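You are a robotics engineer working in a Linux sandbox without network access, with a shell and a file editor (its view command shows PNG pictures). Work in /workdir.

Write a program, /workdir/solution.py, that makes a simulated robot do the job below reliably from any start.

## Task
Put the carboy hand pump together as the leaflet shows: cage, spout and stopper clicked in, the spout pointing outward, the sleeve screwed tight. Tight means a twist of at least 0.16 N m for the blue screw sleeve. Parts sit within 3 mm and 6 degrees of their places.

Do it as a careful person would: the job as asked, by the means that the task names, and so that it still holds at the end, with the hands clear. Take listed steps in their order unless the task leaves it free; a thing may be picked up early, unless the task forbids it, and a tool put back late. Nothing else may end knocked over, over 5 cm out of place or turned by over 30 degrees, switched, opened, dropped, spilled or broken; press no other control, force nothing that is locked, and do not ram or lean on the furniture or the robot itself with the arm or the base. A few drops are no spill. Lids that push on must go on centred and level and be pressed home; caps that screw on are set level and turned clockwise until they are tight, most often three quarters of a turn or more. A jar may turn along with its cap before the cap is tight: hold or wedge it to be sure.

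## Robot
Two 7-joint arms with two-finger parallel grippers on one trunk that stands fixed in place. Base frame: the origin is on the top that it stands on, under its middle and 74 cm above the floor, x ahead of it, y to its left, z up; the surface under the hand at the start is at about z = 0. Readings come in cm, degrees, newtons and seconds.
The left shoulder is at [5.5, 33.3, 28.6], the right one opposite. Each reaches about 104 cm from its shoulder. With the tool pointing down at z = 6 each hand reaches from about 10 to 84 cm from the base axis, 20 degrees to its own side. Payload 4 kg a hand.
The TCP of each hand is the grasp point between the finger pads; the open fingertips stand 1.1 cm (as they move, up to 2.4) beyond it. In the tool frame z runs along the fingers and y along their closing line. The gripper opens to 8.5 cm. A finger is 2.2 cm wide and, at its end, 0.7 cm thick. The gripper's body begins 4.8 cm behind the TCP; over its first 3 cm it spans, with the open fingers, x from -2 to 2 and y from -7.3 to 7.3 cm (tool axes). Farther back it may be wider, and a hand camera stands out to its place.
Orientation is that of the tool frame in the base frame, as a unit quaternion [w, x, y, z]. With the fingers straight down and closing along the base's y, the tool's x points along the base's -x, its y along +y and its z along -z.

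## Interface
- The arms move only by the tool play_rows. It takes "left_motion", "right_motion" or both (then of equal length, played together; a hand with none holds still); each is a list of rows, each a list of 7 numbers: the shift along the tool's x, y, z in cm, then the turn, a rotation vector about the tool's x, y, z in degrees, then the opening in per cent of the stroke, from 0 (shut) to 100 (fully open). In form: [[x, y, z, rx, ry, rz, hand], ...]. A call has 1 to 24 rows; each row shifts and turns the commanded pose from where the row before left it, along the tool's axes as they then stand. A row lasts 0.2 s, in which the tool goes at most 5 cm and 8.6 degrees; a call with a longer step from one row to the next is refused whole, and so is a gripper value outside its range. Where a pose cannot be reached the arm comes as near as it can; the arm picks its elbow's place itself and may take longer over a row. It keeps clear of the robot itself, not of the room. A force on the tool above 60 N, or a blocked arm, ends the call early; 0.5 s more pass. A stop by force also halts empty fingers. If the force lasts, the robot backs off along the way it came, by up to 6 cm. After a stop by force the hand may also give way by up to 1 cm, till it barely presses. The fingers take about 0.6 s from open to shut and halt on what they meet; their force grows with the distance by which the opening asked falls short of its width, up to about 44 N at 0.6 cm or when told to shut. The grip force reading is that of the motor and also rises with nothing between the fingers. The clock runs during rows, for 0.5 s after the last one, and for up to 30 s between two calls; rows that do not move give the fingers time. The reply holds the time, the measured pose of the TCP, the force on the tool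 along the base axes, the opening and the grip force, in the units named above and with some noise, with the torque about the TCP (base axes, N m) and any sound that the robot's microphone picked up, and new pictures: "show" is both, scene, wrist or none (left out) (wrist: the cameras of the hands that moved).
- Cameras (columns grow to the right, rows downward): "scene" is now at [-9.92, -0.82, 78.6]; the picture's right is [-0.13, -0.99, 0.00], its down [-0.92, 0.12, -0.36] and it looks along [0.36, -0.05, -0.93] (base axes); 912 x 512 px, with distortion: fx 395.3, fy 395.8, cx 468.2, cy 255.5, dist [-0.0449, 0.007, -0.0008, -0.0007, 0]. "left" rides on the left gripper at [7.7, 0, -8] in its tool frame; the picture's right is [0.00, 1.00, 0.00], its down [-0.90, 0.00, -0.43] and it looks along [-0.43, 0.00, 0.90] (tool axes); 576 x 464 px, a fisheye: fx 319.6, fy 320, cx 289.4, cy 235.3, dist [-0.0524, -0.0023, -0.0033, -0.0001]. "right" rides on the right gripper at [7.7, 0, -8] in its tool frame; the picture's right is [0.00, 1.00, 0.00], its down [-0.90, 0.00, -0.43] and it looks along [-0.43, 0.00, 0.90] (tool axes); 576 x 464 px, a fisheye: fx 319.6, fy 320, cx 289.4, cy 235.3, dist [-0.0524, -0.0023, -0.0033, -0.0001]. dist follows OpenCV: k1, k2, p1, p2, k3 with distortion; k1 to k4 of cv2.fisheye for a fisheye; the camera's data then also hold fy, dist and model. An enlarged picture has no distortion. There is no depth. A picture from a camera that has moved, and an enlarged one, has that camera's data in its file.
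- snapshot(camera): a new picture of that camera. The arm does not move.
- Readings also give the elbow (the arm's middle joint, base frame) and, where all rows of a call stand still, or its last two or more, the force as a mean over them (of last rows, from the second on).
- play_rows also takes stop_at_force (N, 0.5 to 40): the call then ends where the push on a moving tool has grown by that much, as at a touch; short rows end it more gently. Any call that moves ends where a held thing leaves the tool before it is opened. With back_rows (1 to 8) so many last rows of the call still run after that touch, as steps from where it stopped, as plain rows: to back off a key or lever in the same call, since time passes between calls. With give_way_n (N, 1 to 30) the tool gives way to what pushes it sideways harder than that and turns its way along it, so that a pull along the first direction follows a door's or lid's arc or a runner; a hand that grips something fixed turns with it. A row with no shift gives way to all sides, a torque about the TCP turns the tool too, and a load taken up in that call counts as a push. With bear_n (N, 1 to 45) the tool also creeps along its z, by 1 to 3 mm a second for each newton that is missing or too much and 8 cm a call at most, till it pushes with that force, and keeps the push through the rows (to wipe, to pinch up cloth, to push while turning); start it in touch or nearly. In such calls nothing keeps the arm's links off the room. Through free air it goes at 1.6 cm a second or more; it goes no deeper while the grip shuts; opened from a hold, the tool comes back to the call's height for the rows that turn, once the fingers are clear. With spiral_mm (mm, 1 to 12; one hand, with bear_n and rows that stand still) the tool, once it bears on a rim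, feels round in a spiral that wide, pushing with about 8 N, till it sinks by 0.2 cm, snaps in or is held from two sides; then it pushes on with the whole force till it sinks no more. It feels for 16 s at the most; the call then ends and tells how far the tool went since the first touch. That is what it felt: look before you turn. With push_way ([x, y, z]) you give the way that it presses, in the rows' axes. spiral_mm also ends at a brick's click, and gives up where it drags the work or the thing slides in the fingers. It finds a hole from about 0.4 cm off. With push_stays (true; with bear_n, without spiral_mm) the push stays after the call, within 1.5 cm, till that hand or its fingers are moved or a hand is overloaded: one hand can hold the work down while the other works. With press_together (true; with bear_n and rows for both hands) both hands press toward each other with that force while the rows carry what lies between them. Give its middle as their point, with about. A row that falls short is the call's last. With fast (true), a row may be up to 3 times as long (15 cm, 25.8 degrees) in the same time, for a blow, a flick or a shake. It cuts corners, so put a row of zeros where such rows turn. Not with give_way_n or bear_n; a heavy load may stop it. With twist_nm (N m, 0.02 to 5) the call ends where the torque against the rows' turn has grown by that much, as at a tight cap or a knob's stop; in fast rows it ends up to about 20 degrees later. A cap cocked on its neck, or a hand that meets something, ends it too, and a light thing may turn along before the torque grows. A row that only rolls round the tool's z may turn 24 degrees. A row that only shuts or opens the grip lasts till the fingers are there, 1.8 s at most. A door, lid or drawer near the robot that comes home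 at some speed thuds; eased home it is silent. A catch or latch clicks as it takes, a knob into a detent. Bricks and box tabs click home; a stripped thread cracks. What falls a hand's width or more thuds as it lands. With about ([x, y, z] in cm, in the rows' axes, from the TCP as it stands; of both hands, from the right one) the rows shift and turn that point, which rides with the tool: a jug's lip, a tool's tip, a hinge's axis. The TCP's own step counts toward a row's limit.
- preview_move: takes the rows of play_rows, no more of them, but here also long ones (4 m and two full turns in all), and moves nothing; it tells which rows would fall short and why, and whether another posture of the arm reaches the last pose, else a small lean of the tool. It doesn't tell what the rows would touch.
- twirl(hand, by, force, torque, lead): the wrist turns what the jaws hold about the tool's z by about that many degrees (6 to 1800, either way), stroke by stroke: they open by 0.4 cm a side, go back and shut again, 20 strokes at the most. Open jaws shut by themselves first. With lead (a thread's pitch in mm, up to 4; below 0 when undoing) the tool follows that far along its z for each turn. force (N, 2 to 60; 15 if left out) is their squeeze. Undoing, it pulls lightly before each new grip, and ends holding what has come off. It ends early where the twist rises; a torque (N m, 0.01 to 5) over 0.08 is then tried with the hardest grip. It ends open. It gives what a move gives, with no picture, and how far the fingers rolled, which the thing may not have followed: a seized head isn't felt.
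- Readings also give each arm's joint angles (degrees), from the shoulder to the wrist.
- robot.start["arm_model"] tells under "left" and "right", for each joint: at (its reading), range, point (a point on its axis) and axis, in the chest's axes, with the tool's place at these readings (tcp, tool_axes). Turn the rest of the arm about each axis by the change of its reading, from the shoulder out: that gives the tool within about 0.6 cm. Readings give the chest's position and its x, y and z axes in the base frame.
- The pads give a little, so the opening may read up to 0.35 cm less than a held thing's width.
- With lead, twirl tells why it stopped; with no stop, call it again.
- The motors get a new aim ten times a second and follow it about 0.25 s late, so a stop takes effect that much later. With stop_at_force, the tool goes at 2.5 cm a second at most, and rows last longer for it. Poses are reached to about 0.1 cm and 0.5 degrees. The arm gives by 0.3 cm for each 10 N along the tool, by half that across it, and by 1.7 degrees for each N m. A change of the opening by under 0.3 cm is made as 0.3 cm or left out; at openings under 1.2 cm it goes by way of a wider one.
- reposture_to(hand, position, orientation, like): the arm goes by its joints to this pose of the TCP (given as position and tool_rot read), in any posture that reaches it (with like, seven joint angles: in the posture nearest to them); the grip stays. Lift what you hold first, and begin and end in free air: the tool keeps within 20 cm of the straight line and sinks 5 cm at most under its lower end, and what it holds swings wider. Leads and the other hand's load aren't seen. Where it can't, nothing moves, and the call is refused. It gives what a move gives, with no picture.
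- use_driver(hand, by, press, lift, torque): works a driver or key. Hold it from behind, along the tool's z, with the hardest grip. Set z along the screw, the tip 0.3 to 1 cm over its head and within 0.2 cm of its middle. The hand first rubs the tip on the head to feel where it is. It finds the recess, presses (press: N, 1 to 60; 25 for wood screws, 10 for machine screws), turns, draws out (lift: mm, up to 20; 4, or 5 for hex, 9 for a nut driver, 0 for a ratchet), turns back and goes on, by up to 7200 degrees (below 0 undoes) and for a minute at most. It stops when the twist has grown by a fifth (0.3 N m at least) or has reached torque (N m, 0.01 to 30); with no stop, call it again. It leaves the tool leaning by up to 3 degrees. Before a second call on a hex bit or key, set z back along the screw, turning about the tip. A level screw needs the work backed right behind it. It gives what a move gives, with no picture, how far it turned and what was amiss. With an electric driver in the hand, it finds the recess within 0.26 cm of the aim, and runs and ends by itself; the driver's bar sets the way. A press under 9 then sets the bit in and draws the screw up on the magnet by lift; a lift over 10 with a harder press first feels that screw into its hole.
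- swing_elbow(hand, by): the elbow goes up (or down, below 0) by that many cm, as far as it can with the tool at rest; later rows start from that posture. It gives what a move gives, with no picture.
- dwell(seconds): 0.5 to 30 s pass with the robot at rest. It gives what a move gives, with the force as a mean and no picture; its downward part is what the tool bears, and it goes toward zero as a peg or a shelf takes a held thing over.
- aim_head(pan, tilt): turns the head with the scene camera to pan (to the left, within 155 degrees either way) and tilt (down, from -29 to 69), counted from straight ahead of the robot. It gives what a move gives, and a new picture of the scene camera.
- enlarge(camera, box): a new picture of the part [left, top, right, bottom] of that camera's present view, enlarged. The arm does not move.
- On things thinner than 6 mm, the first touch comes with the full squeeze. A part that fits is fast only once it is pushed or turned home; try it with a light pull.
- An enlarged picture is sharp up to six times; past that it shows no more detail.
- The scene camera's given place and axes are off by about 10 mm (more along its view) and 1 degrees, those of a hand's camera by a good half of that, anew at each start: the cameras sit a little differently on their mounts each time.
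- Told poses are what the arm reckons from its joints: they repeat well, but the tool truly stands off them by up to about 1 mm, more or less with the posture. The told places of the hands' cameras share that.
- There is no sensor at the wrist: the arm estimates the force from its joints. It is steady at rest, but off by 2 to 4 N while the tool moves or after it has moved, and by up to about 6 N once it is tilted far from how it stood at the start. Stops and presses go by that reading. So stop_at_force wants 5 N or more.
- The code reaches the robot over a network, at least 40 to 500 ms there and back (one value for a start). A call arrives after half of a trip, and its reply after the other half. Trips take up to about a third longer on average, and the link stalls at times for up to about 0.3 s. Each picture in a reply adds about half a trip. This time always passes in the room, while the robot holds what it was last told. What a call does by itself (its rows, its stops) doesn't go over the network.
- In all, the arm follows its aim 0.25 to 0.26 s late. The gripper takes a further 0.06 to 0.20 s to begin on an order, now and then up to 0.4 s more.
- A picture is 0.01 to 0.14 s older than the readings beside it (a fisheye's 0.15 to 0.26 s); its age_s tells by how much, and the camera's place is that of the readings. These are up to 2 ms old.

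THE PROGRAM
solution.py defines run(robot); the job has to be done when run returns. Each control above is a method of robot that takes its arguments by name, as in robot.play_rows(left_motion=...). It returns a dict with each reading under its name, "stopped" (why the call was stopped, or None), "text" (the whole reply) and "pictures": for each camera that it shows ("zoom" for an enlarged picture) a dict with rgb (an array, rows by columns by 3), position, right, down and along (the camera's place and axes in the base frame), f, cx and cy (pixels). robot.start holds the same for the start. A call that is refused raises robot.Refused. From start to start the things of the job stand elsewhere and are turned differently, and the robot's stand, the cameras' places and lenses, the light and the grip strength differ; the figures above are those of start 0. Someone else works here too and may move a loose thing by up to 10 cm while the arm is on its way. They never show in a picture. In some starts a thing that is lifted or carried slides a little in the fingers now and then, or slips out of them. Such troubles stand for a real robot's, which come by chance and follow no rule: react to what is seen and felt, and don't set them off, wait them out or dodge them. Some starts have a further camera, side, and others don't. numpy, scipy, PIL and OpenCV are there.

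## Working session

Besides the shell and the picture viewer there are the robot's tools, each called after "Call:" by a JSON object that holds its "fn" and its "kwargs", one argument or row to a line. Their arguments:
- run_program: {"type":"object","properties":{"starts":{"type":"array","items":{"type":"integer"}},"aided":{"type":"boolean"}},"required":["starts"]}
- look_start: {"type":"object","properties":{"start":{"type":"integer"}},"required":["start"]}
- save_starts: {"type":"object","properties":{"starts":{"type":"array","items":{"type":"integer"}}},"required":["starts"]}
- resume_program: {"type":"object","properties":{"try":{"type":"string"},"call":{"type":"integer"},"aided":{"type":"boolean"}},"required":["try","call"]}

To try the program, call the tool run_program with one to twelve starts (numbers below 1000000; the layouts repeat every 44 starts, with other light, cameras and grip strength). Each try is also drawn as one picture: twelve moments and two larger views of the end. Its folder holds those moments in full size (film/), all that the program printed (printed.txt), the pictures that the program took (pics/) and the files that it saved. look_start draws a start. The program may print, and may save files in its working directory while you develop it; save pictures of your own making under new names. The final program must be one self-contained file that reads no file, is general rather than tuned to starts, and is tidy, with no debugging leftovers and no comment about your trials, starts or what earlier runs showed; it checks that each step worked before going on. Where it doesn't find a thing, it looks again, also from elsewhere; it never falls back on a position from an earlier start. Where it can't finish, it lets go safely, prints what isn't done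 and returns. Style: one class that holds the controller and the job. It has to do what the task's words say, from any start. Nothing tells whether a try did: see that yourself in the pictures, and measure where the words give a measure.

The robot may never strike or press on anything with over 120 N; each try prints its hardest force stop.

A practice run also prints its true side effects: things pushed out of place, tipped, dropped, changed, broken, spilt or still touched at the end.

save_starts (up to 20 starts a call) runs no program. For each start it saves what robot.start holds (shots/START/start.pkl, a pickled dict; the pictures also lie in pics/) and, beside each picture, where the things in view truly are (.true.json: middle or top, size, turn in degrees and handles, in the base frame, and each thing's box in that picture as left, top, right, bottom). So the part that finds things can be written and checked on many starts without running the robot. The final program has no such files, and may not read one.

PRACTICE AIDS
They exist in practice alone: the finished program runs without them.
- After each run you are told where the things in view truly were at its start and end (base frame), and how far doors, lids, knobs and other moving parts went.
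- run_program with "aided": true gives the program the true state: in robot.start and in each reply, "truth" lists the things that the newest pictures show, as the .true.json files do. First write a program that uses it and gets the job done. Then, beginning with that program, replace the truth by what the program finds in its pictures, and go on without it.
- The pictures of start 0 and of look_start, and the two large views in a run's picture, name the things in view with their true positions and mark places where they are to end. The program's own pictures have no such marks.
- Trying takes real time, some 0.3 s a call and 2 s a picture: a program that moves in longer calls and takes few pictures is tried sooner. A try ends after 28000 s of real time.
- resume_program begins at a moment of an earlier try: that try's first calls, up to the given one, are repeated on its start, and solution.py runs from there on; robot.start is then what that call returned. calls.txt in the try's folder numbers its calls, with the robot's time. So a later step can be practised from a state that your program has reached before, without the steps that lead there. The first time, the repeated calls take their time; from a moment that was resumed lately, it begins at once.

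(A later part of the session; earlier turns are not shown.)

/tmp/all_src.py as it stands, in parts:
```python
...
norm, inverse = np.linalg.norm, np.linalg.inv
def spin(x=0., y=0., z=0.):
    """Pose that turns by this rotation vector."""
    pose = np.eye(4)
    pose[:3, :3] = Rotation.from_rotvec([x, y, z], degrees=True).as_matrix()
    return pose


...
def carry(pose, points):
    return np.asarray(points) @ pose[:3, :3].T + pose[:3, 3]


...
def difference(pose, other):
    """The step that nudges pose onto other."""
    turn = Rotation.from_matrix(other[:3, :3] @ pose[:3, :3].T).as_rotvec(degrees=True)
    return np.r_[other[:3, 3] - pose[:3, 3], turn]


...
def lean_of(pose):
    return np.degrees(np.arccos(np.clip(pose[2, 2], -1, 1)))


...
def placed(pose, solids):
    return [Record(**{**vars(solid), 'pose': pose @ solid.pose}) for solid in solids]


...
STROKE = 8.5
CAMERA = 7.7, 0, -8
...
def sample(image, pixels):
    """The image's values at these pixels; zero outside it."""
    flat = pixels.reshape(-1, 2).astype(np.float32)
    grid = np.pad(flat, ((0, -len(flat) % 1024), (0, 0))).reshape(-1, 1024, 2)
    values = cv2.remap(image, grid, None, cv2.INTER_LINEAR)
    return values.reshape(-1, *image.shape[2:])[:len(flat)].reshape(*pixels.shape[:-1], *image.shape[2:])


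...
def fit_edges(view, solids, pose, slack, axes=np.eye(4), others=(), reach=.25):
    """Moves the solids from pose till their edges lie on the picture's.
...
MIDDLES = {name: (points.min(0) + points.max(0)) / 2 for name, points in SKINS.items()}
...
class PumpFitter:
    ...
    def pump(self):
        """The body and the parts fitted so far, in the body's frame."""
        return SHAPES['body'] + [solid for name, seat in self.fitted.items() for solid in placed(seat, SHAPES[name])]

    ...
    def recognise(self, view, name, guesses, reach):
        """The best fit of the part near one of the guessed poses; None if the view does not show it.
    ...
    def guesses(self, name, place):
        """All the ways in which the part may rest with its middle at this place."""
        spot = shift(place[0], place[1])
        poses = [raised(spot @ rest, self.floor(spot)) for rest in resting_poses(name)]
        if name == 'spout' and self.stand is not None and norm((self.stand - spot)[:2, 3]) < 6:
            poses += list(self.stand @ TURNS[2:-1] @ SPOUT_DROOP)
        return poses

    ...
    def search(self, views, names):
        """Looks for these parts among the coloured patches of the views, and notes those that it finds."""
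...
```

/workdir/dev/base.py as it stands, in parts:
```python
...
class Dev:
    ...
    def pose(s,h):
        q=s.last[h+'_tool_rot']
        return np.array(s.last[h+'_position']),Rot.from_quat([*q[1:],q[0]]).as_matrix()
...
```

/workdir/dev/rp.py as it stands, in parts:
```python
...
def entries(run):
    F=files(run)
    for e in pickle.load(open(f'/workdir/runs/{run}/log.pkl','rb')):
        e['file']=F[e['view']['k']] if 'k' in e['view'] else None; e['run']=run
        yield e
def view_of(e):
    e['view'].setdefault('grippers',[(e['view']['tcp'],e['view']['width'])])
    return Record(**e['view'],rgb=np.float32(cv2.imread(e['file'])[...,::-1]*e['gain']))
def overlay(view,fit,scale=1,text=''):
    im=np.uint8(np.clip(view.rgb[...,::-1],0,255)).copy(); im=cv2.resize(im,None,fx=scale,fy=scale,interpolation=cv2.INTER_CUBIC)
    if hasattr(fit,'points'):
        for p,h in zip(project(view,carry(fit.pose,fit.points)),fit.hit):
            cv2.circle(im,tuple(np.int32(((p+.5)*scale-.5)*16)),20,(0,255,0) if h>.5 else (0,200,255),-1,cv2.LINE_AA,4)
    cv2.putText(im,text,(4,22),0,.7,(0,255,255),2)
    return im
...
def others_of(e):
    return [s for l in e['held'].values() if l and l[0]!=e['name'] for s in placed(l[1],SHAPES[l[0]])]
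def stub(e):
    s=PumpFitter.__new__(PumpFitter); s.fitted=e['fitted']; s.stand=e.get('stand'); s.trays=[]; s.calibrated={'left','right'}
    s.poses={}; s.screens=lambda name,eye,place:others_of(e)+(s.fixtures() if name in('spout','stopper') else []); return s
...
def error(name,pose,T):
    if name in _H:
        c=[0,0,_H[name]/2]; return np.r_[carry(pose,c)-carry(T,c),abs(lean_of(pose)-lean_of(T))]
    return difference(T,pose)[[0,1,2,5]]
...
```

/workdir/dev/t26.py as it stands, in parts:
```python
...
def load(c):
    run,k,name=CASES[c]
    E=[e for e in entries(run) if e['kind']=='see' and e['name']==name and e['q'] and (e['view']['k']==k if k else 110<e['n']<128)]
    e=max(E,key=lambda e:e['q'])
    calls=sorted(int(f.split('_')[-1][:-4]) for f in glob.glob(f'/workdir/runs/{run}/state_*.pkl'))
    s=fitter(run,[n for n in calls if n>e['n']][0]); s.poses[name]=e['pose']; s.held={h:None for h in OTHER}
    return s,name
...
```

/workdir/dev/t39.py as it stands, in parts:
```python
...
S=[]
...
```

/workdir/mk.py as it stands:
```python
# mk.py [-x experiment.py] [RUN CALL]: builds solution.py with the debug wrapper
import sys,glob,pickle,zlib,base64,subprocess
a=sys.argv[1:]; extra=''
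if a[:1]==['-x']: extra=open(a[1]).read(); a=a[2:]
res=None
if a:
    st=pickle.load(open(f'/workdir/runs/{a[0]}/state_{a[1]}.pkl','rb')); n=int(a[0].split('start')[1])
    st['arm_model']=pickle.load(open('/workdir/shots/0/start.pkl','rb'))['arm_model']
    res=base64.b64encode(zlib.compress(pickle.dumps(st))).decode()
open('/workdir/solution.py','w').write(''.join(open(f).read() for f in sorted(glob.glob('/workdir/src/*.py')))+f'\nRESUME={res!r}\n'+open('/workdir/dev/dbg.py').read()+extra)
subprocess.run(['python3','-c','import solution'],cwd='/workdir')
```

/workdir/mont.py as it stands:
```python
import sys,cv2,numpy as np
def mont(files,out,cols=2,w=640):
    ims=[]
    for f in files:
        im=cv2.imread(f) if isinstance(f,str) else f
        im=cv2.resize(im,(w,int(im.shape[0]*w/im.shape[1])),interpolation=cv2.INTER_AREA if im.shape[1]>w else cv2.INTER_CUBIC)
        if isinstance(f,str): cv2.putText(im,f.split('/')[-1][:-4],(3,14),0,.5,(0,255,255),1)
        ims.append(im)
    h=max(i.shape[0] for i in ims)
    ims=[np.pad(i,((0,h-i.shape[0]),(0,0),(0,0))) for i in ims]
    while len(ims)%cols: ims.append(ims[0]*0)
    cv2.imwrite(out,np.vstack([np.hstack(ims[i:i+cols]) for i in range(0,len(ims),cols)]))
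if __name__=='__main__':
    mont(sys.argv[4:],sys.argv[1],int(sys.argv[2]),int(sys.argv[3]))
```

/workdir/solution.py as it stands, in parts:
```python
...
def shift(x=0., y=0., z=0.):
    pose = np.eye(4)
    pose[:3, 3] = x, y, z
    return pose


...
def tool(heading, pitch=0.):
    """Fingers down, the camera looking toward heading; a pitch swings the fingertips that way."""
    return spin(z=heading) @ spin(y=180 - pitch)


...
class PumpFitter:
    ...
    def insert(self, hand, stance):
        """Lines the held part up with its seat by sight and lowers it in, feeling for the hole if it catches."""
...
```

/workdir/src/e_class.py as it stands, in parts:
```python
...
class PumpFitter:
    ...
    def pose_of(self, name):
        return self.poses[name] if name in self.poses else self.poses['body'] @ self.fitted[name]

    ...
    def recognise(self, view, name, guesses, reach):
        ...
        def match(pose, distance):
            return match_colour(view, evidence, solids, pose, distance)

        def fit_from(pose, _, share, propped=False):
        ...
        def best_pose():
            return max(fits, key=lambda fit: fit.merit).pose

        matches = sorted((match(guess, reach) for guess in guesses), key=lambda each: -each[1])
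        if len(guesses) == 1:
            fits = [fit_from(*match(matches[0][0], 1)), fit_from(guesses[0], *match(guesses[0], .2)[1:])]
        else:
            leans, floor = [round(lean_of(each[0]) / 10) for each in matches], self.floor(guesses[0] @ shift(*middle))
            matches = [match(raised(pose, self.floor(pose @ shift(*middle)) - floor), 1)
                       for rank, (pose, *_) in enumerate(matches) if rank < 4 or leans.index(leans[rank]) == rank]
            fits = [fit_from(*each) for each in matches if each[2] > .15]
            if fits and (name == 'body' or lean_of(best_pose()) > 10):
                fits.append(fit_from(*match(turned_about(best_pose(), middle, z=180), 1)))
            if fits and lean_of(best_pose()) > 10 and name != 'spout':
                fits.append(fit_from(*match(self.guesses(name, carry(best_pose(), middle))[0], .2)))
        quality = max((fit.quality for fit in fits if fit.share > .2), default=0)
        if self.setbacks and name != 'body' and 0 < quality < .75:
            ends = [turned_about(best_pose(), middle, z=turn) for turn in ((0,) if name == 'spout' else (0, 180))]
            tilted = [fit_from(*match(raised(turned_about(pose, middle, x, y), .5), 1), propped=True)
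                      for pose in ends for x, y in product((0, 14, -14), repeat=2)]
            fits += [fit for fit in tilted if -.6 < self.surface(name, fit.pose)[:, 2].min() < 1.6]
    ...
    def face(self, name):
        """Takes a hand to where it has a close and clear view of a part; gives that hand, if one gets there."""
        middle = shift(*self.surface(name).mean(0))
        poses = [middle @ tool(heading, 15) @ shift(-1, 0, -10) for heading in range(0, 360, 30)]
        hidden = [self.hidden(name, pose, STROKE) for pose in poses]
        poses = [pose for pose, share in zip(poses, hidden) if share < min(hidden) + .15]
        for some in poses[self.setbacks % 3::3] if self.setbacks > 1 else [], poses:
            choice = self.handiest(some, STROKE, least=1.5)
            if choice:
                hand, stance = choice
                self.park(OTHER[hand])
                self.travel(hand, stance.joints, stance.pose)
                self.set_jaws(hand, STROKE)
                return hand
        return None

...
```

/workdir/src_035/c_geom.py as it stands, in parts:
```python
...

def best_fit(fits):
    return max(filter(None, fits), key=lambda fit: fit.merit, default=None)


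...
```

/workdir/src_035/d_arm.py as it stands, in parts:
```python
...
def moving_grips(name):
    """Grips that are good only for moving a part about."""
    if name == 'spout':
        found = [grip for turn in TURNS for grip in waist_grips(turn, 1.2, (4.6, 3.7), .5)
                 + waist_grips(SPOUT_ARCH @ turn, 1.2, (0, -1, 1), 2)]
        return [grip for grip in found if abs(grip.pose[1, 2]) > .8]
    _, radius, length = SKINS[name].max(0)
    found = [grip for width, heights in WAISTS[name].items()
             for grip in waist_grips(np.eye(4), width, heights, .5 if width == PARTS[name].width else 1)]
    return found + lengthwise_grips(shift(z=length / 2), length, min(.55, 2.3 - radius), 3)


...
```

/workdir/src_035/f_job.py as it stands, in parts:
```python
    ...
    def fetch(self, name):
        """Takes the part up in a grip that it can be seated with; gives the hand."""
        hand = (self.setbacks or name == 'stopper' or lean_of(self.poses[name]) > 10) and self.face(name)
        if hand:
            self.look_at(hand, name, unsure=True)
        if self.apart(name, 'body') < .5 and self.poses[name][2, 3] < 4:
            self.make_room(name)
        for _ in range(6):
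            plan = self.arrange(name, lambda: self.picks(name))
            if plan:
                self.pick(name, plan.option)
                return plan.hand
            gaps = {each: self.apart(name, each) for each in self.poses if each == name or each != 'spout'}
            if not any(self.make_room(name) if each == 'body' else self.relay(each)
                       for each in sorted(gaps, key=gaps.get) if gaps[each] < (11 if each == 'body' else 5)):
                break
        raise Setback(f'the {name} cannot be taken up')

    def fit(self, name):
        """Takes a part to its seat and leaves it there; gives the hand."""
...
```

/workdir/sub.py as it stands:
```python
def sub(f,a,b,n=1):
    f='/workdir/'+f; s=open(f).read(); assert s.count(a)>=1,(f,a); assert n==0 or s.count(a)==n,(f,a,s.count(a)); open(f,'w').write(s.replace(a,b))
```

```bash
cd /workdir/dev; cat > t41.py <<'EOF'
from rp import *
import re
def bad():
    for d in sorted(glob.glob('/workdir/runs/03[0-6]*')):
        run=os.path.basename(d); ks=set()
        if not os.path.exists(d+'/pics') or not os.path.exists(d+'/log.pkl'): continue
        for l in open(d+'/log.txt'):
            m=re.search(r'see#(\d+) . body 24 .*err \[(.*)\]',l)
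            if m and abs(float(m[2].split()[3]))>4: ks.add(int(m[1]))
        for e in entries(run) if ks else ():
            if e['name']=='body' and e['kind']=='see' and e['view']['k'] in ks: ks.remove(e['view']['k']); yield e
if __name__=='__main__':
    E=list(bad()); pickle.dump(E,open('/tmp/badbody.pkl','wb')); ims=[]
    for e in E:
        s=stub(e); s.setbacks=0; v=view_of(e)
        f=s.recognise(v,'body',s.guesses('body',carry(e['truth'],MIDDLES['body'])),5.5); g=s.recognise(v,'body',[e['truth']],3.5)
        print(e['run'],v.k,list(e['fitted'])[-1:],f and (error('body',f.pose,e['truth']),round(f.score)),g and (error('body',g.pose,e['truth']),round(g.score),round(g.share,2)))
        ims.append(cv2.resize(overlay(v,f,1,str(v.k)),(360,360),interpolation=cv2.INTER_AREA))
    ims+=[ims[0]*0]*(-len(ims)%5)
    cv2.imwrite('/tmp/m.png',np.vstack([np.hstack(ims[i:i+5]) for i in range(0,len(ims),5)]))
EOF
python3 t41.py | sed 's/array//g; s/np.float[0-9]*//g'
```

```text
030_start11 173 ['spout'] (([  0.14,  -0.02,   0.  , 165.18]), 33) (([ 0.13, -0.03,  0.01,  0.37]), 49, (0.8))
030_start14 110 ['spout'] (([-0.04,  0.  ,  0.  , -0.94]), 68) (([-0.04,  0.  ,  0.  , -0.93]), 68, (0.83))
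030_start5 127 ['spout'] (([   0.01,   -0.05,    0.01, -176.59]), 30) (([ 0.01, -0.03,  0.03, -0.66]), 40, (0.77))
031_start22 130 ['bellows'] (([ 0.2 , -0.1 ,  0.03, 18.48]), 35) (([ 0.2 , -0.1 ,  0.03, -0.14]), 37, (0.86))
031_start22 222 ['spout'] (([-0.11, -0.04,  0.01, -4.64]), 45) (([-0.09, -0.03, -0.  ,  0.11]), 63, (0.88))
031_start22 223 ['spout'] (([ 0.09,  0.14,  0.01, -4.76]), 43) (([ 0.08,  0.12, -0.  , -0.36]), 62, (0.85))
031_start22 234 ['spout'] (([ 0.14,  0.18,  0.01, -5.34]), 44) (([ 0.13,  0.16,  0.01, -0.35]), 65, (0.84))
031_start23 147 ['top'] (([ -0.01,  -0.1 ,   0.01, 179.19]), 45) (([-0.02, -0.09,  0.01,  0.66]), 43, (0.7))
031_start24 165 ['spout'] (([ 0.04, -0.01,  0.01, -7.67]), 47) (([ 0.04,  0.01,  0.02, -0.  ]), 74, (0.73))
031_start25 182 ['spout'] (([  0.02,  -0.06,  -0.  , 175.98]), 47) (([ 0.04, -0.06,  0.  ,  0.21]), 61, (0.73))
031_start6 201 ['spout'] (([ 0.12, -0.01,  0.01, 17.4 ]), 36) (([ 0.12, -0.02,  0.  ,  0.23]), 39, (0.65))
034_start28 201 ['stopper'] (([  0.05,   0.01,   0.01, 170.93]), 30) (([ 0.06,  0.02,  0.01, -0.76]), 46, (0.76))
034_start30 78 ['sleeve'] (([-0.01, -0.09, -0.05,  5.14]), 55) (([-0.02, -0.06, -0.06,  0.07]), 65, (0.84))
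034_start35 112 ['spout'] (([ -0.09,  -0.08,   0.05, 176.78]), 36) (([-0.06, -0.06,  0.03,  1.26]), 53, (0.73))
034_start35 121 ['stopper'] (([ -0.21,   0.05,   0.01, 177.33]), 29) (([-0.21,  0.04,  0.02,  1.71]), 38, (0.73))
035_start52 87 ['sleeve'] (([ 0.01, -0.01, -0.04, -4.4 ]), 11) (([ 0.01, -0.02, -0.04, -4.41]), 11, (0.38))
035_start52 94 ['spout'] (([  0.01,  -0.05,   0.04, 176.19]), 48) (([-0.  , -0.05,  0.02, -0.09]), 69, (0.75))
035_start72 123 ['spout'] (([  -0.03,   -0.01,    0.  , -175.37]), 25) (([-0.01, -0.02,  0.02, -0.69]), 45, (0.76))
036_start47 76 ['bellows'] (([ 0.05, -0.02, -0.01, -2.36]), 46) (([ 0.06, -0.03, -0.  , -0.93]), 48, (0.82))
036_start51 97 ['sleeve'] (([   0.07,   -0.12,    0.  , -176.55]), 4) (([ 0.09, -0.17, -0.  ,  1.07]), 3, (0.26))
036_start51 156 ['stopper'] (([   0.09,   -0.06,   -0.  , -156.33]), 24) (([ 0.1 , -0.07,  0.02,  0.33]), 47, (0.79))
036_start60 77 ['top'] (([  -0.08,   -0.04,    0.01, -179.93]), 41) (([-0.06, -0.02,  0.01, -0.75]), 38, (0.7))
036_start64 134 ['spout'] (([ 0.06,  0.08, -0.01, -5.36]), 21) (([ 0.05,  0.07,  0.  , -0.6 ]), 28, (0.48))
036_start64 138 ['stopper'] (([-0.01,  0.1 , -0.  ,  4.89]), 22) (([ 0.  ,  0.08,  0.01, -0.23]), 37, (0.55))
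```

View /tmp/m.png

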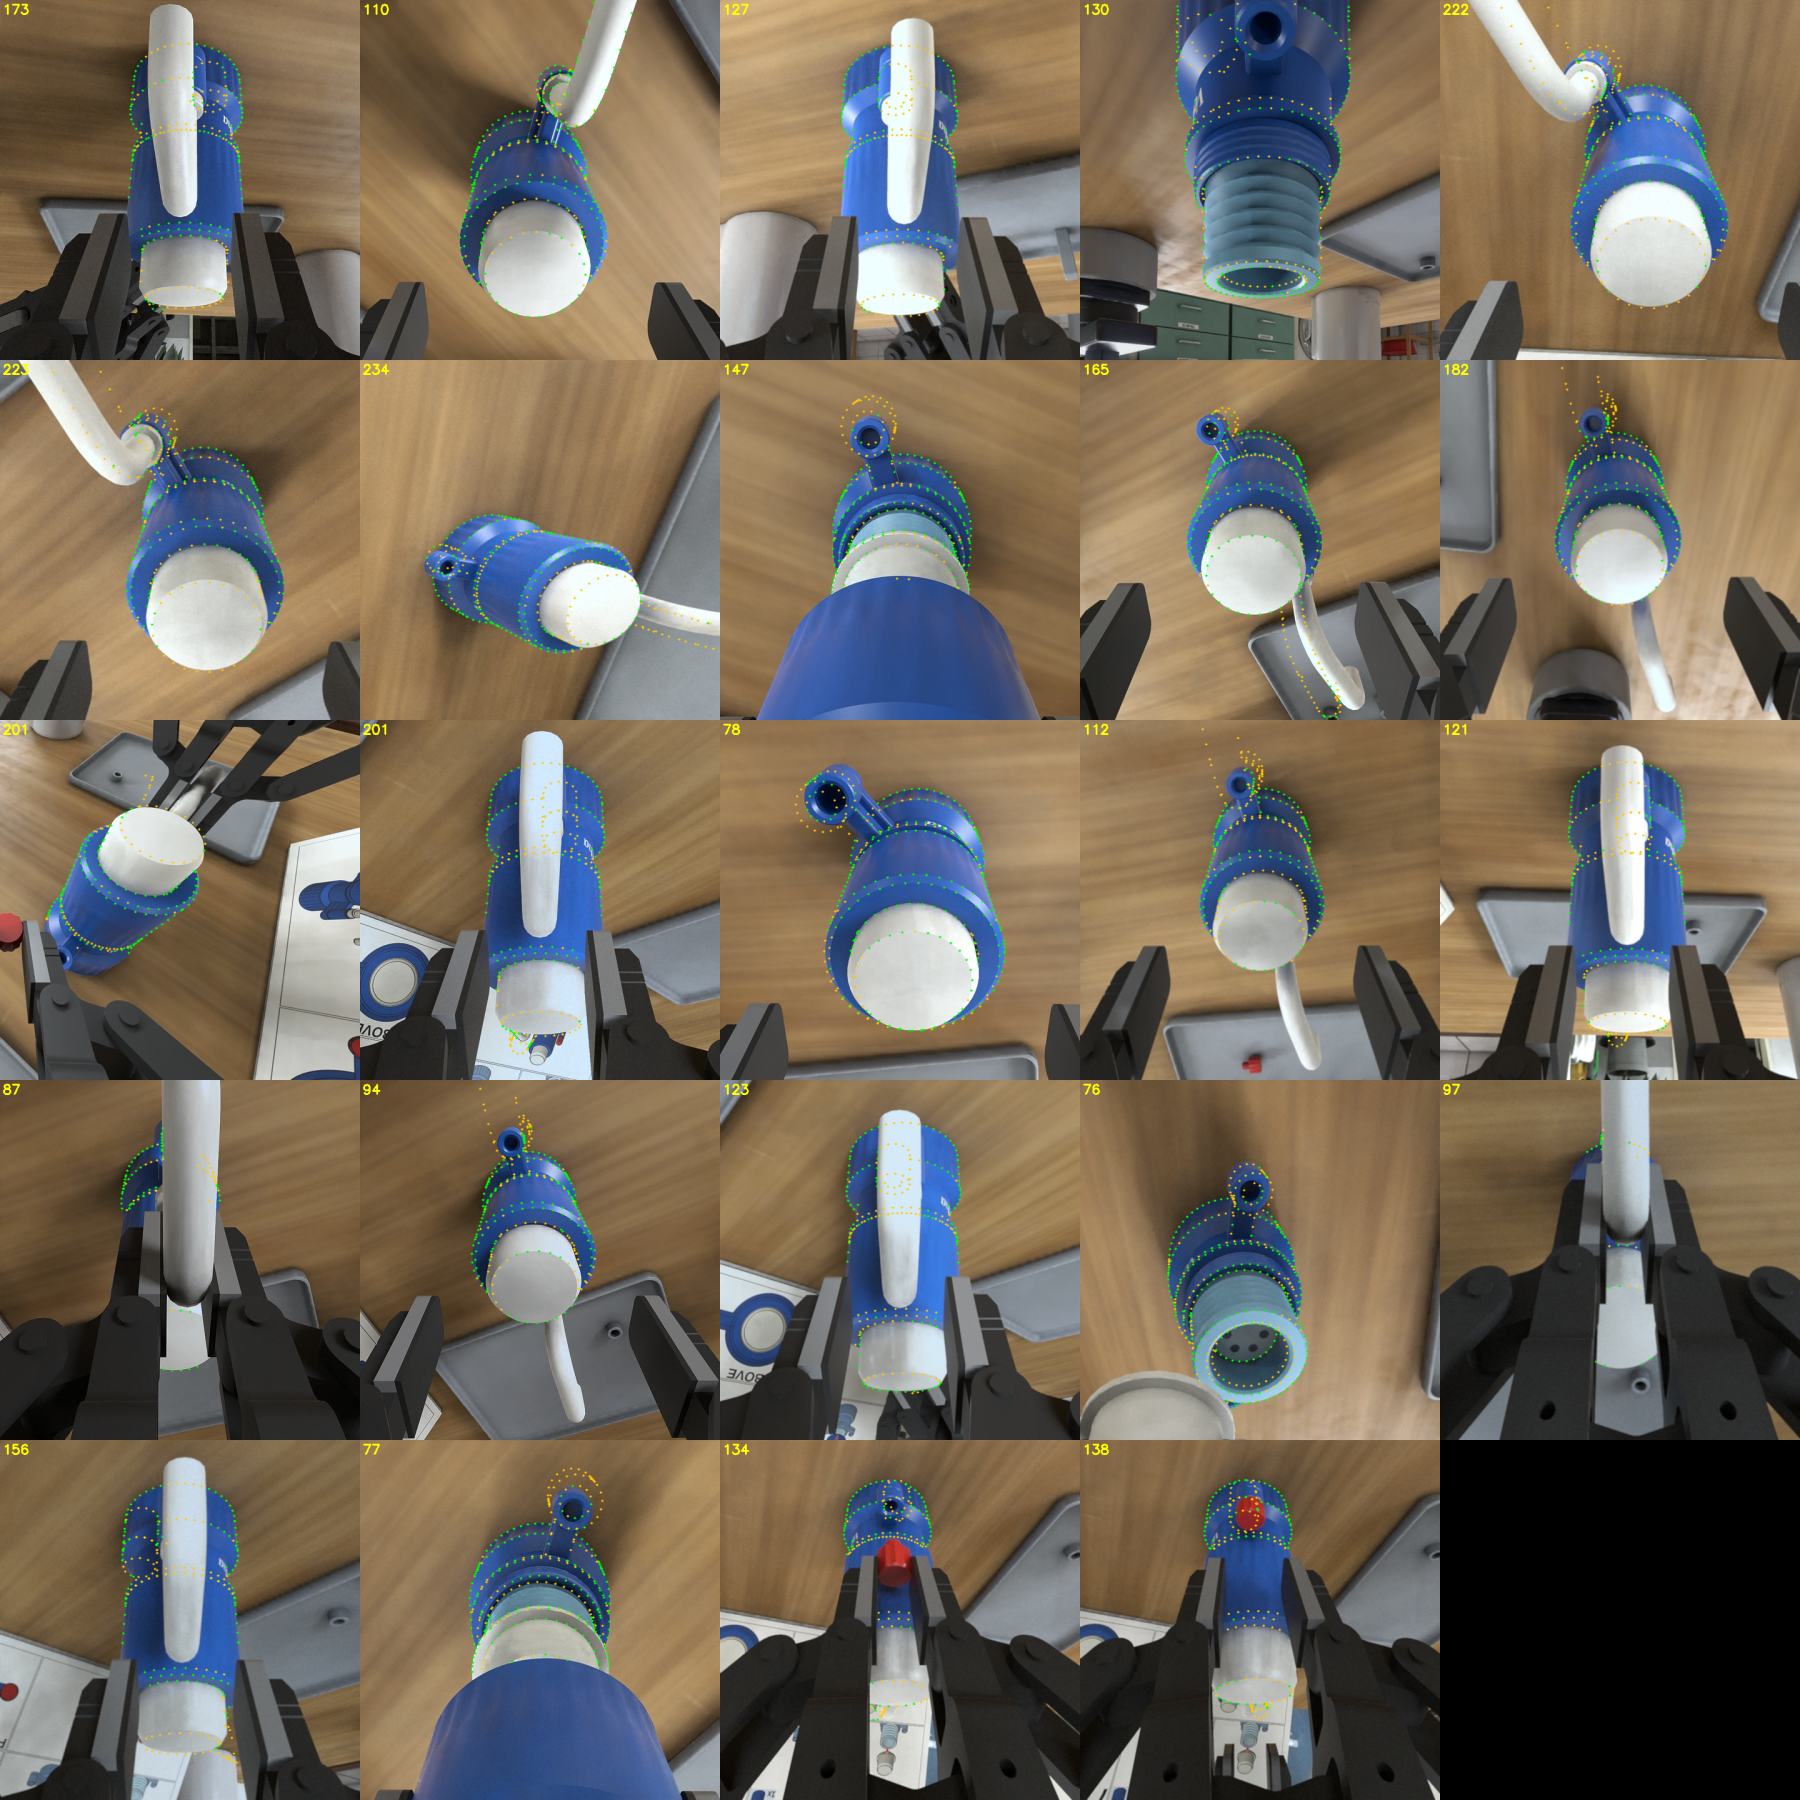

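```bash
cd /workdir/dev; cat > t42.py <<'EOF'
from rp import *
import time,random
E=pickle.load(open('/tmp/badbody.pkl','rb'))
if sys.argv[1:]:
    E=[e for d in sorted(glob.glob('/workdir/runs/03[56]*')) for e in entries(os.path.basename(d)) if e['name']=='body' and e['kind']=='see' and e['q'] and e['q']<float(sys.argv[2]) and e['n']>70]
    random.seed(1); print(len(E)); E=random.sample(E,int(sys.argv[1]))
for e in E:
    s=stub(e); s.setbacks=0; v=view_of(e); pose=e['pose']; solids=s.pump(); others=others_of(e)
    t=time.time()
    lugs=[solid for solid in solids if solid.pose[0,3]]
    trunk=placed(pose,[solid for solid in solids if not solid.pose[0,3]])
    F=sorted((fit_edges(v,lugs,pose@spin(z=turn+3),[.03,.03,.02,.1,.1,10],others=others+trunk) for turn in range(0,360,6)),key=lambda f:-f.score)
    b=F[0]; n=next(f for f in F if abs(difference(b.pose,f.pose)[5])>4)
    print(e['run'],v.k,list(e['fitted'])[-1:],'was %.1f'%error('body',pose,e['truth'])[3],'now %.1f sc %.1f q %.2f'%(error('body',b.pose,e['truth'])[3],b.score,b.quality),'next %.1f sc %.1f'%(error('body',n.pose,e['truth'])[3],n.score),'%.1fs'%(time.time()-t))
EOF
python3 t42.py
```

```text
030_start11 173 ['spout'] was 0.3 now 165.4 sc -0.0 q 0.37 next 148.5 sc -0.4 3.5s
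030_start14 110 ['spout'] was -0.9 now -1.0 sc 16.2 q 0.73 next 3.4 sc -1.0 3.4s
030_start5 127 ['spout'] was -0.6 now -1.0 sc 14.6 q 0.80 next -157.2 sc -0.8 3.4s
031_start22 130 ['bellows'] was -0.2 now -0.1 sc 4.0 q 0.77 next 18.2 sc -0.3 1.9s
031_start22 222 ['spout'] was 0.1 now -0.0 sc 17.3 q 0.71 next -8.8 sc -2.6 3.5s
031_start22 223 ['spout'] was -0.4 now -0.4 sc 19.4 q 0.80 next -6.0 sc -1.1 3.4s
031_start22 234 ['spout'] was -4.8 now -0.4 sc 12.3 q 0.85 next -174.8 sc -2.6 3.7s
031_start23 147 ['top'] was 0.7 now 0.3 sc 6.4 q 0.66 next -174.4 sc -4.1 2.0s
031_start24 165 ['spout'] was -0.0 now 0.0 sc 20.3 q 0.86 next 178.5 sc -5.0 3.6s
031_start25 182 ['spout'] was 0.2 now 0.2 sc 12.0 q 0.70 next 163.8 sc -2.1 3.3s
031_start6 201 ['spout'] was 0.2 now 0.3 sc 2.6 q 0.66 next 8.6 sc 0.3 2.9s
034_start28 201 ['stopper'] was -0.7 now -1.1 sc 11.9 q 0.86 next -158.1 sc 0.0 3.4s
034_start30 78 ['sleeve'] was 0.1 now -0.1 sc 10.6 q 0.84 next 5.2 sc -0.5 1.9s
034_start35 112 ['spout'] was 1.3 now 1.2 sc 13.7 q 0.74 next -177.3 sc -3.2 3.4s
034_start35 121 ['stopper'] was 1.8 now 160.0 sc -1.1 q 0.28 next -155.2 sc -3.0 3.8s
035_start52 87 ['sleeve'] was -4.4 now 0.2 sc 2.5 q 0.72 next -4.4 sc 1.7 1.8s
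035_start52 94 ['spout'] was -0.1 now -0.2 sc 17.7 q 0.86 next 163.9 sc -0.1 3.6s
035_start72 123 ['spout'] was -0.7 now -0.9 sc 10.0 q 0.80 next -175.6 sc -2.2 3.4s
036_start47 76 ['bellows'] was -0.8 now -0.7 sc 7.7 q 0.78 next 179.3 sc -2.8 2.0s
036_start51 97 ['sleeve'] was 1.0 now 1.1 sc 1.3 q 0.79 next -175.9 sc 1.3 1.5s
036_start51 156 ['stopper'] was 0.4 now 0.2 sc 11.7 q 0.86 next -156.6 sc -0.6 3.9s
036_start60 77 ['top'] was -0.7 now -0.5 sc 5.9 q 0.64 next 178.7 sc -1.0 2.0s
036_start64 134 ['spout'] was -0.6 now -0.7 sc 4.5 q 0.53 next -4.9 sc -0.9 2.7s
036_start64 138 ['stopper'] was -0.3 now -0.5 sc 8.5 q 0.64 next 19.9 sc -1.2 3.1s
```

```bash
cd /workdir; cat > e1.py <<'EOF'
from sub import sub
sub('src/c_geom.py','''def best_fit(fits):''','''def fit_turn(view, solids, pose, others):
    """The best fit of those solids that stand off the axis, when they are turned about it."""
    lugs, fits = [solid for solid in solids if solid.pose[0, 3]], []
    others = others + placed(pose, [solid for solid in solids if not solid.pose[0, 3]])
    for turn in sorted(range(-180, 180, 4), key=abs):
        fits.append(fit_edges(view, lugs, pose @ spin(z=turn), [.05, .05, .05, .2, .2, 10], others=others))
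        if fits[-1].quality > .7 and fits[-1].score > 6:
            break
    return max(fits, key=lambda fit: fit.score)


def best_fit(fits):''')
sub('src/e_class.py','''            if fits and (name == 'body' or lean_of(best_pose()) > 10):
''','''            if name == 'body' and any(fit.quality > .4 for fit in fits):
                lugs = fit_turn(view, solids, best_pose(), others)
                fits = [fit_from(lugs.pose, *match(lugs.pose, .2)[1:])] if lugs.score > 2 else []
            if fits and lean_of(best_pose()) > 10:
''')
sub('src/e_class.py','''        hidden = [self.hidden(name, pose, STROKE) for pose in poses]
''','''        if name == 'spout':
            poses = [pose for pose in poses if abs(carry(inverse(self.pose_of(name)) @ pose, CAMERA)[1]) > 6]
        hidden = [self.hidden(name, pose, STROKE) for pose in poses]
''')
sub('src/f_job.py','''        hand = (self.setbacks or name == 'stopper' or lean_of(self.poses[name]) > 10) and self.face(name)
''','''        hand = (self.setbacks or name in ('spout', 'stopper') or lean_of(self.poses[name]) > 3) and self.face(name)
''')
EOF
python3 e1.py; cd dev; cat > t43.py <<'EOF'
from rp import *
import time,random,rp
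E=pickle.load(open('/tmp/badbody.pkl','rb'))
A=[e for d in sorted(glob.glob('/workdir/runs/03[056]*')) for e in entries(os.path.basename(d)) if e['name']=='body' and e['kind']=='see' and e['q']]
random.seed(1)
E={'bad':E,'first':[e for e in A if e['n']<20],'any':random.sample(A,110)}[sys.argv[1]]
real=rp.fit_turn; got=[]
def spy(*a): got.append(real(*a)); return got[-1]
rp.fit_turn=spy; T=[]; S=[]
for e in E:
    s=stub(e); s.setbacks=0; v=view_of(e); t=time.time()
    if e['n']<60: s.calibrated=set()
    f=s.recognise(v,'body',s.guesses('body',carry(e['pose'],MIDDLES['body'])),5.5); T.append(time.time()-t); S.append(got[-1].score)
    err=f and error('body',f.pose,e['truth'])
    if f is None or abs(err[3])>2.5 or S[-1]<4: print(e['run'],v.k,list(e['fitted'])[-1:],err,'lugs %.1f q %.2f'%(got[-1].score,got[-1].quality))
print(len(E),np.mean(T),np.max(T),np.percentile(S,[0,5,50]))
EOF
(python3 t43.py bad; python3 t43.py first) > /tmp/o1 & python3 t43.py any > /tmp/o2; wait; cat /tmp/o1 /tmp/o2
```

```text
035_start52 87 ['sleeve'] [ 0.03  0.01 -0.06 -4.44] lugs 2.9 q 0.83
036_start51 97 ['sleeve'] None lugs 1.4 q 0.80
24 3.7181611756483712 6.576861143112183 [ 1.37  3.04 11.  ]
78 0.3274567066094814 0.36093640327453613 [13.01 14.05 16.75]
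036_start57 109 ['spout'] [ 0.08  0.08 -0.   -0.12] lugs 3.8 q 0.64
110 1.0991440057754516 6.61303973197937 [ 3.84  5.85 12.2 ]
```

```bash
cd /workdir; ls; cat src/*.py | awk 'length>120'; wc -l src/*.py; grep -n "def face" -A45 src/*.py | cut -c1-170
```

```text
dev
e1.py
lay.py
lay2.py
lg
m.png
m2.png
mk.py
mk.sh
mont.py
pics
runs
shots
solution.py
src
src_023
src_027
src_030
src_032
src_035
start0
sub.py
    96 src/a_head.py
    65 src/b_parts.py
   359 src/c_geom.py
   245 src/d_arm.py
   604 src/e_class.py
   662 src/f_job.py
  2031 total
src/e_class.py:437:    def face(self, name):
src/e_class.py-438-        """Takes a hand to where it has a close and clear view of a part; gives that hand, if one gets there."""
src/e_class.py-439-        middle = shift(*self.surface(name).mean(0))
src/e_class.py-440-        poses = [middle @ tool(heading, 15) @ shift(-1, 0, -10) for heading in range(0, 360, 30)]
src/e_class.py-441-        if name == 'spout':
src/e_class.py-442-            poses = [pose for pose in poses if abs(carry(inverse(self.pose_of(name)) @ pose, CAMERA)[1]) > 6]
src/e_class.py-443-        hidden = [self.hidden(name, pose, STROKE) for pose in poses]
src/e_class.py-444-        poses = [pose for pose, share in zip(poses, hidden) if share < min(hidden) + .15]
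src/e_class.py-445-        for some in poses[self.setbacks % 3::3] if self.setbacks > 1 else [], poses:
src/e_class.py-446-            choice = self.handiest(some, STROKE, least=1.5)
src/e_class.py-447-            if choice:
src/e_class.py-448-                hand, stance = choice
src/e_class.py-449-                self.park(OTHER[hand])
src/e_class.py-450-                self.travel(hand, stance.joints, stance.pose)
src/e_class.py-451-                self.set_jaws(hand, STROKE)
src/e_class.py-452-                return hand
src/e_class.py-453-        return None
src/e_class.py-454-
src/e_class.py-455-    def note_pose(self, name, pose):
src/e_class.py-456-        """Notes where a part is. The spout, unless it is turned aside in its stand, tells where that is."""
src/e_class.py-457-        if name == 'spout' and lean_of(pose) < 10:
src/e_class.py-458-            step = difference(pose if self.stand is None else self.stand, pose)
src/e_class.py-459-            self.stand = pose if abs(step[5]) < 12 or norm(step[:2]) > 2 else self.stand
src/e_class.py-460-        if name == 'stopper' and lean_of(pose) < 10 and self.stand is not None:
src/e_class.py-461-            step = difference(pose, self.stand @ STOPPER_RING)
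src/e_class.py-462-            pose = raised(pose, step[2]) if norm(step[:2]) < .8 else pose
src/e_class.py-463-        self.poses[name] = pose
src/e_class.py-464-
src/e_class.py-465-    def find_furniture(self, views):
src/e_class.py-466-        """Finds the leaflet and the trays, and where the table is bare."""
src/e_class.py-467-        def evidence(images, height):
src/e_class.py-468-            return from_above(views, [2 * image - 1 for image in images], height)
src/e_class.py-469-
src/e_class.py-470-        wood = [view.maps['wood'] for view in views]
src/e_class.py-471-        paper = [view.maps['neutral'] * ramp(view.maps['light'] / np.median(view.maps['light'][tone > .5]), 1.05, 1.3)
src/e_class.py-472-                 if (tone > .5).any() else tone for view, tone in zip(views, wood)]
src/e_class.py-473-        across, depth, beside = np.arange(-20, 20.5), 3 * LEAFLET_SLOPE, evidence(wood, 3)
src/e_class.py-474-        pose, score = match_outline(
src/e_class.py-475-            [(from_above(views, wood, 0), grid([-1, -2], across)), (-beside, grid(depth, across)),
src/e_class.py-476-             (evidence(paper, 1), grid(LEAFLET_SLOPE, across)),
src/e_class.py-477-             (.5 + evidence(paper, 12) / 2, grid(12 * LEAFLET_SLOPE, across)),
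src/e_class.py-478-             (.5 + beside / 2, grid(depth + np.arange(-1, 2), np.outer([1, -1], range(22, 26))))], range(0, 360, 2))
src/e_class.py-479-        self.leaflet = pose if score > .5 else self.leaflet
src/e_class.py-480-        if self.leaflet is not None:
src/e_class.py-481-            board = grid(0, np.linspace(-21.5, 21.5, 12), np.linspace(.3, 27, 8))
src/e_class.py-482-            board = carry(self.leaflet, board + board[:, 2:] * [LEAFLET_SLOPE, 0, 0])
```

```bash
cd /workdir; diff <(cat src_035/*.py) <(cat src/*.py) | head -200
```

```text
377a378,388
> def fit_turn(view, solids, pose, others):
>     """The best fit of those solids that stand off the axis, when they are turned about it."""
>     lugs, fits = [solid for solid in solids if solid.pose[0, 3]], []
>     others = others + placed(pose, [solid for solid in solids if not solid.pose[0, 3]])
>     for turn in sorted(range(-180, 180, 4), key=abs):
>         fits.append(fit_edges(view, lugs, pose @ spin(z=turn), [.05, .05, .05, .2, .2, 10], others=others))
>         if fits[-1].quality > .7 and fits[-1].score > 6:
>             break
>     return max(fits, key=lambda fit: fit.score)
> 
> 
1149c1160,1163
<             if fits and (name == 'body' or lean_of(best_pose()) > 10):
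---
>             if name == 'body' and any(fit.quality > .4 for fit in fits):
>                 lugs = fit_turn(view, solids, best_pose(), others)
>                 fits = [fit_from(lugs.pose, *match(lugs.pose, .2)[1:])] if lugs.score > 2 else []
>             if fits and lean_of(best_pose()) > 10:
1191a1206,1207
>         if name == 'spout':
>             poses = [pose for pose in poses if abs(carry(inverse(self.pose_of(name)) @ pose, CAMERA)[1]) > 6]
1225,1227c1241,1244
<              (evidence(paper, 1), grid(LEAFLET_SLOPE, across)), (beside, grid(depth + np.arange(-1, 3), [22, 23])),
<              (beside, grid(depth + np.arange(-1, 3), [-22, -23]))], range(0, 360, 3))
<         self.leaflet = pose if score > .55 else self.leaflet
---
>              (evidence(paper, 1), grid(LEAFLET_SLOPE, across)),
>              (.5 + evidence(paper, 12) / 2, grid(12 * LEAFLET_SLOPE, across)),
>              (.5 + beside / 2, grid(depth + np.arange(-1, 2), np.outer([1, -1], range(22, 26))))], range(0, 360, 2))
>         self.leaflet = pose if score > .5 else self.leaflet
1891c1908
<         hand = (self.setbacks or name == 'stopper' or lean_of(self.poses[name]) > 10) and self.face(name)
---
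>         hand = (self.setbacks or name in ('spout', 'stopper') or lean_of(self.poses[name]) > 3) and self.face(name)
```

```bash
cd /workdir; python3 mk.py; cd dev; time python3 smoke.py bellows 032_start39 032_start28 2>&1 | tail -30; cat > /tmp/t.py <<'E'
import sys; sys.path.insert(0,'/workdir')
import solution as S, numpy as np
for h in range(0,360,90):
    print(S.carry(S.tool(h,15)@S.shift(-1,0,-10), S.CAMERA))
E
python3 /tmp/t.py
```

```text
  peek bellows [-2.5  3.5] 0.0;  peek bellows [0.  3.5] 0.0;032_start39 bellows 1 s
  peek top [0.  3.5] 0.0;  peek top [0.  3.5] 0.0;032_start39 top 2 s
  peek sleeve [-2.5  3.5] 0.0;  peek sleeve [0. 0.] 0.0;  peek sleeve [0.  3.5] 0.0;032_start39 sleeve 4 s
  side [ 16.23 -15.55   9.21];  peek spout [ 0.  -3.5] 0.0;  peek spout [0. 0.] 0.0;032_start39 spout 3 s
  peek stopper [-2.5 -3.5] 0.0;  peek stopper [-2.5 -3.5] 0.0;032_start39 stopper 38 s
  peek bellows [ 0.  -3.5] 0.0;  peek bellows [0.  3.5] 0.0;032_start28 bellows 1 s
  peek top [-2.5 -3.5] 0.0;  peek top [-2.5 -3.5] 0.0;032_start28 top 1 s
  peek sleeve [-2.5 -3.5] 0.0;  peek sleeve [0. 0.] 0.0;  peek sleeve [0.  3.5] 0.0;032_start28 sleeve 5 s
  side [10.32 19.61 12.79];  peek spout [ 0.  -3.5] 0.0;  peek spout [ 0.  -3.5] 0.0;032_start28 spout 14 s
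  peek stopper [0.  3.5] 0.0;  peek stopper [0.  3.5] 0.0;032_start28 stopper 100 s
[-11.13   0.    15.65]
[ -0.   -11.13  15.65]
[11.13 -0.   15.65]
[ 0.   11.13 15.65]
real	2m50.630s
user	2m50.654s
sys	0m0.083s
```

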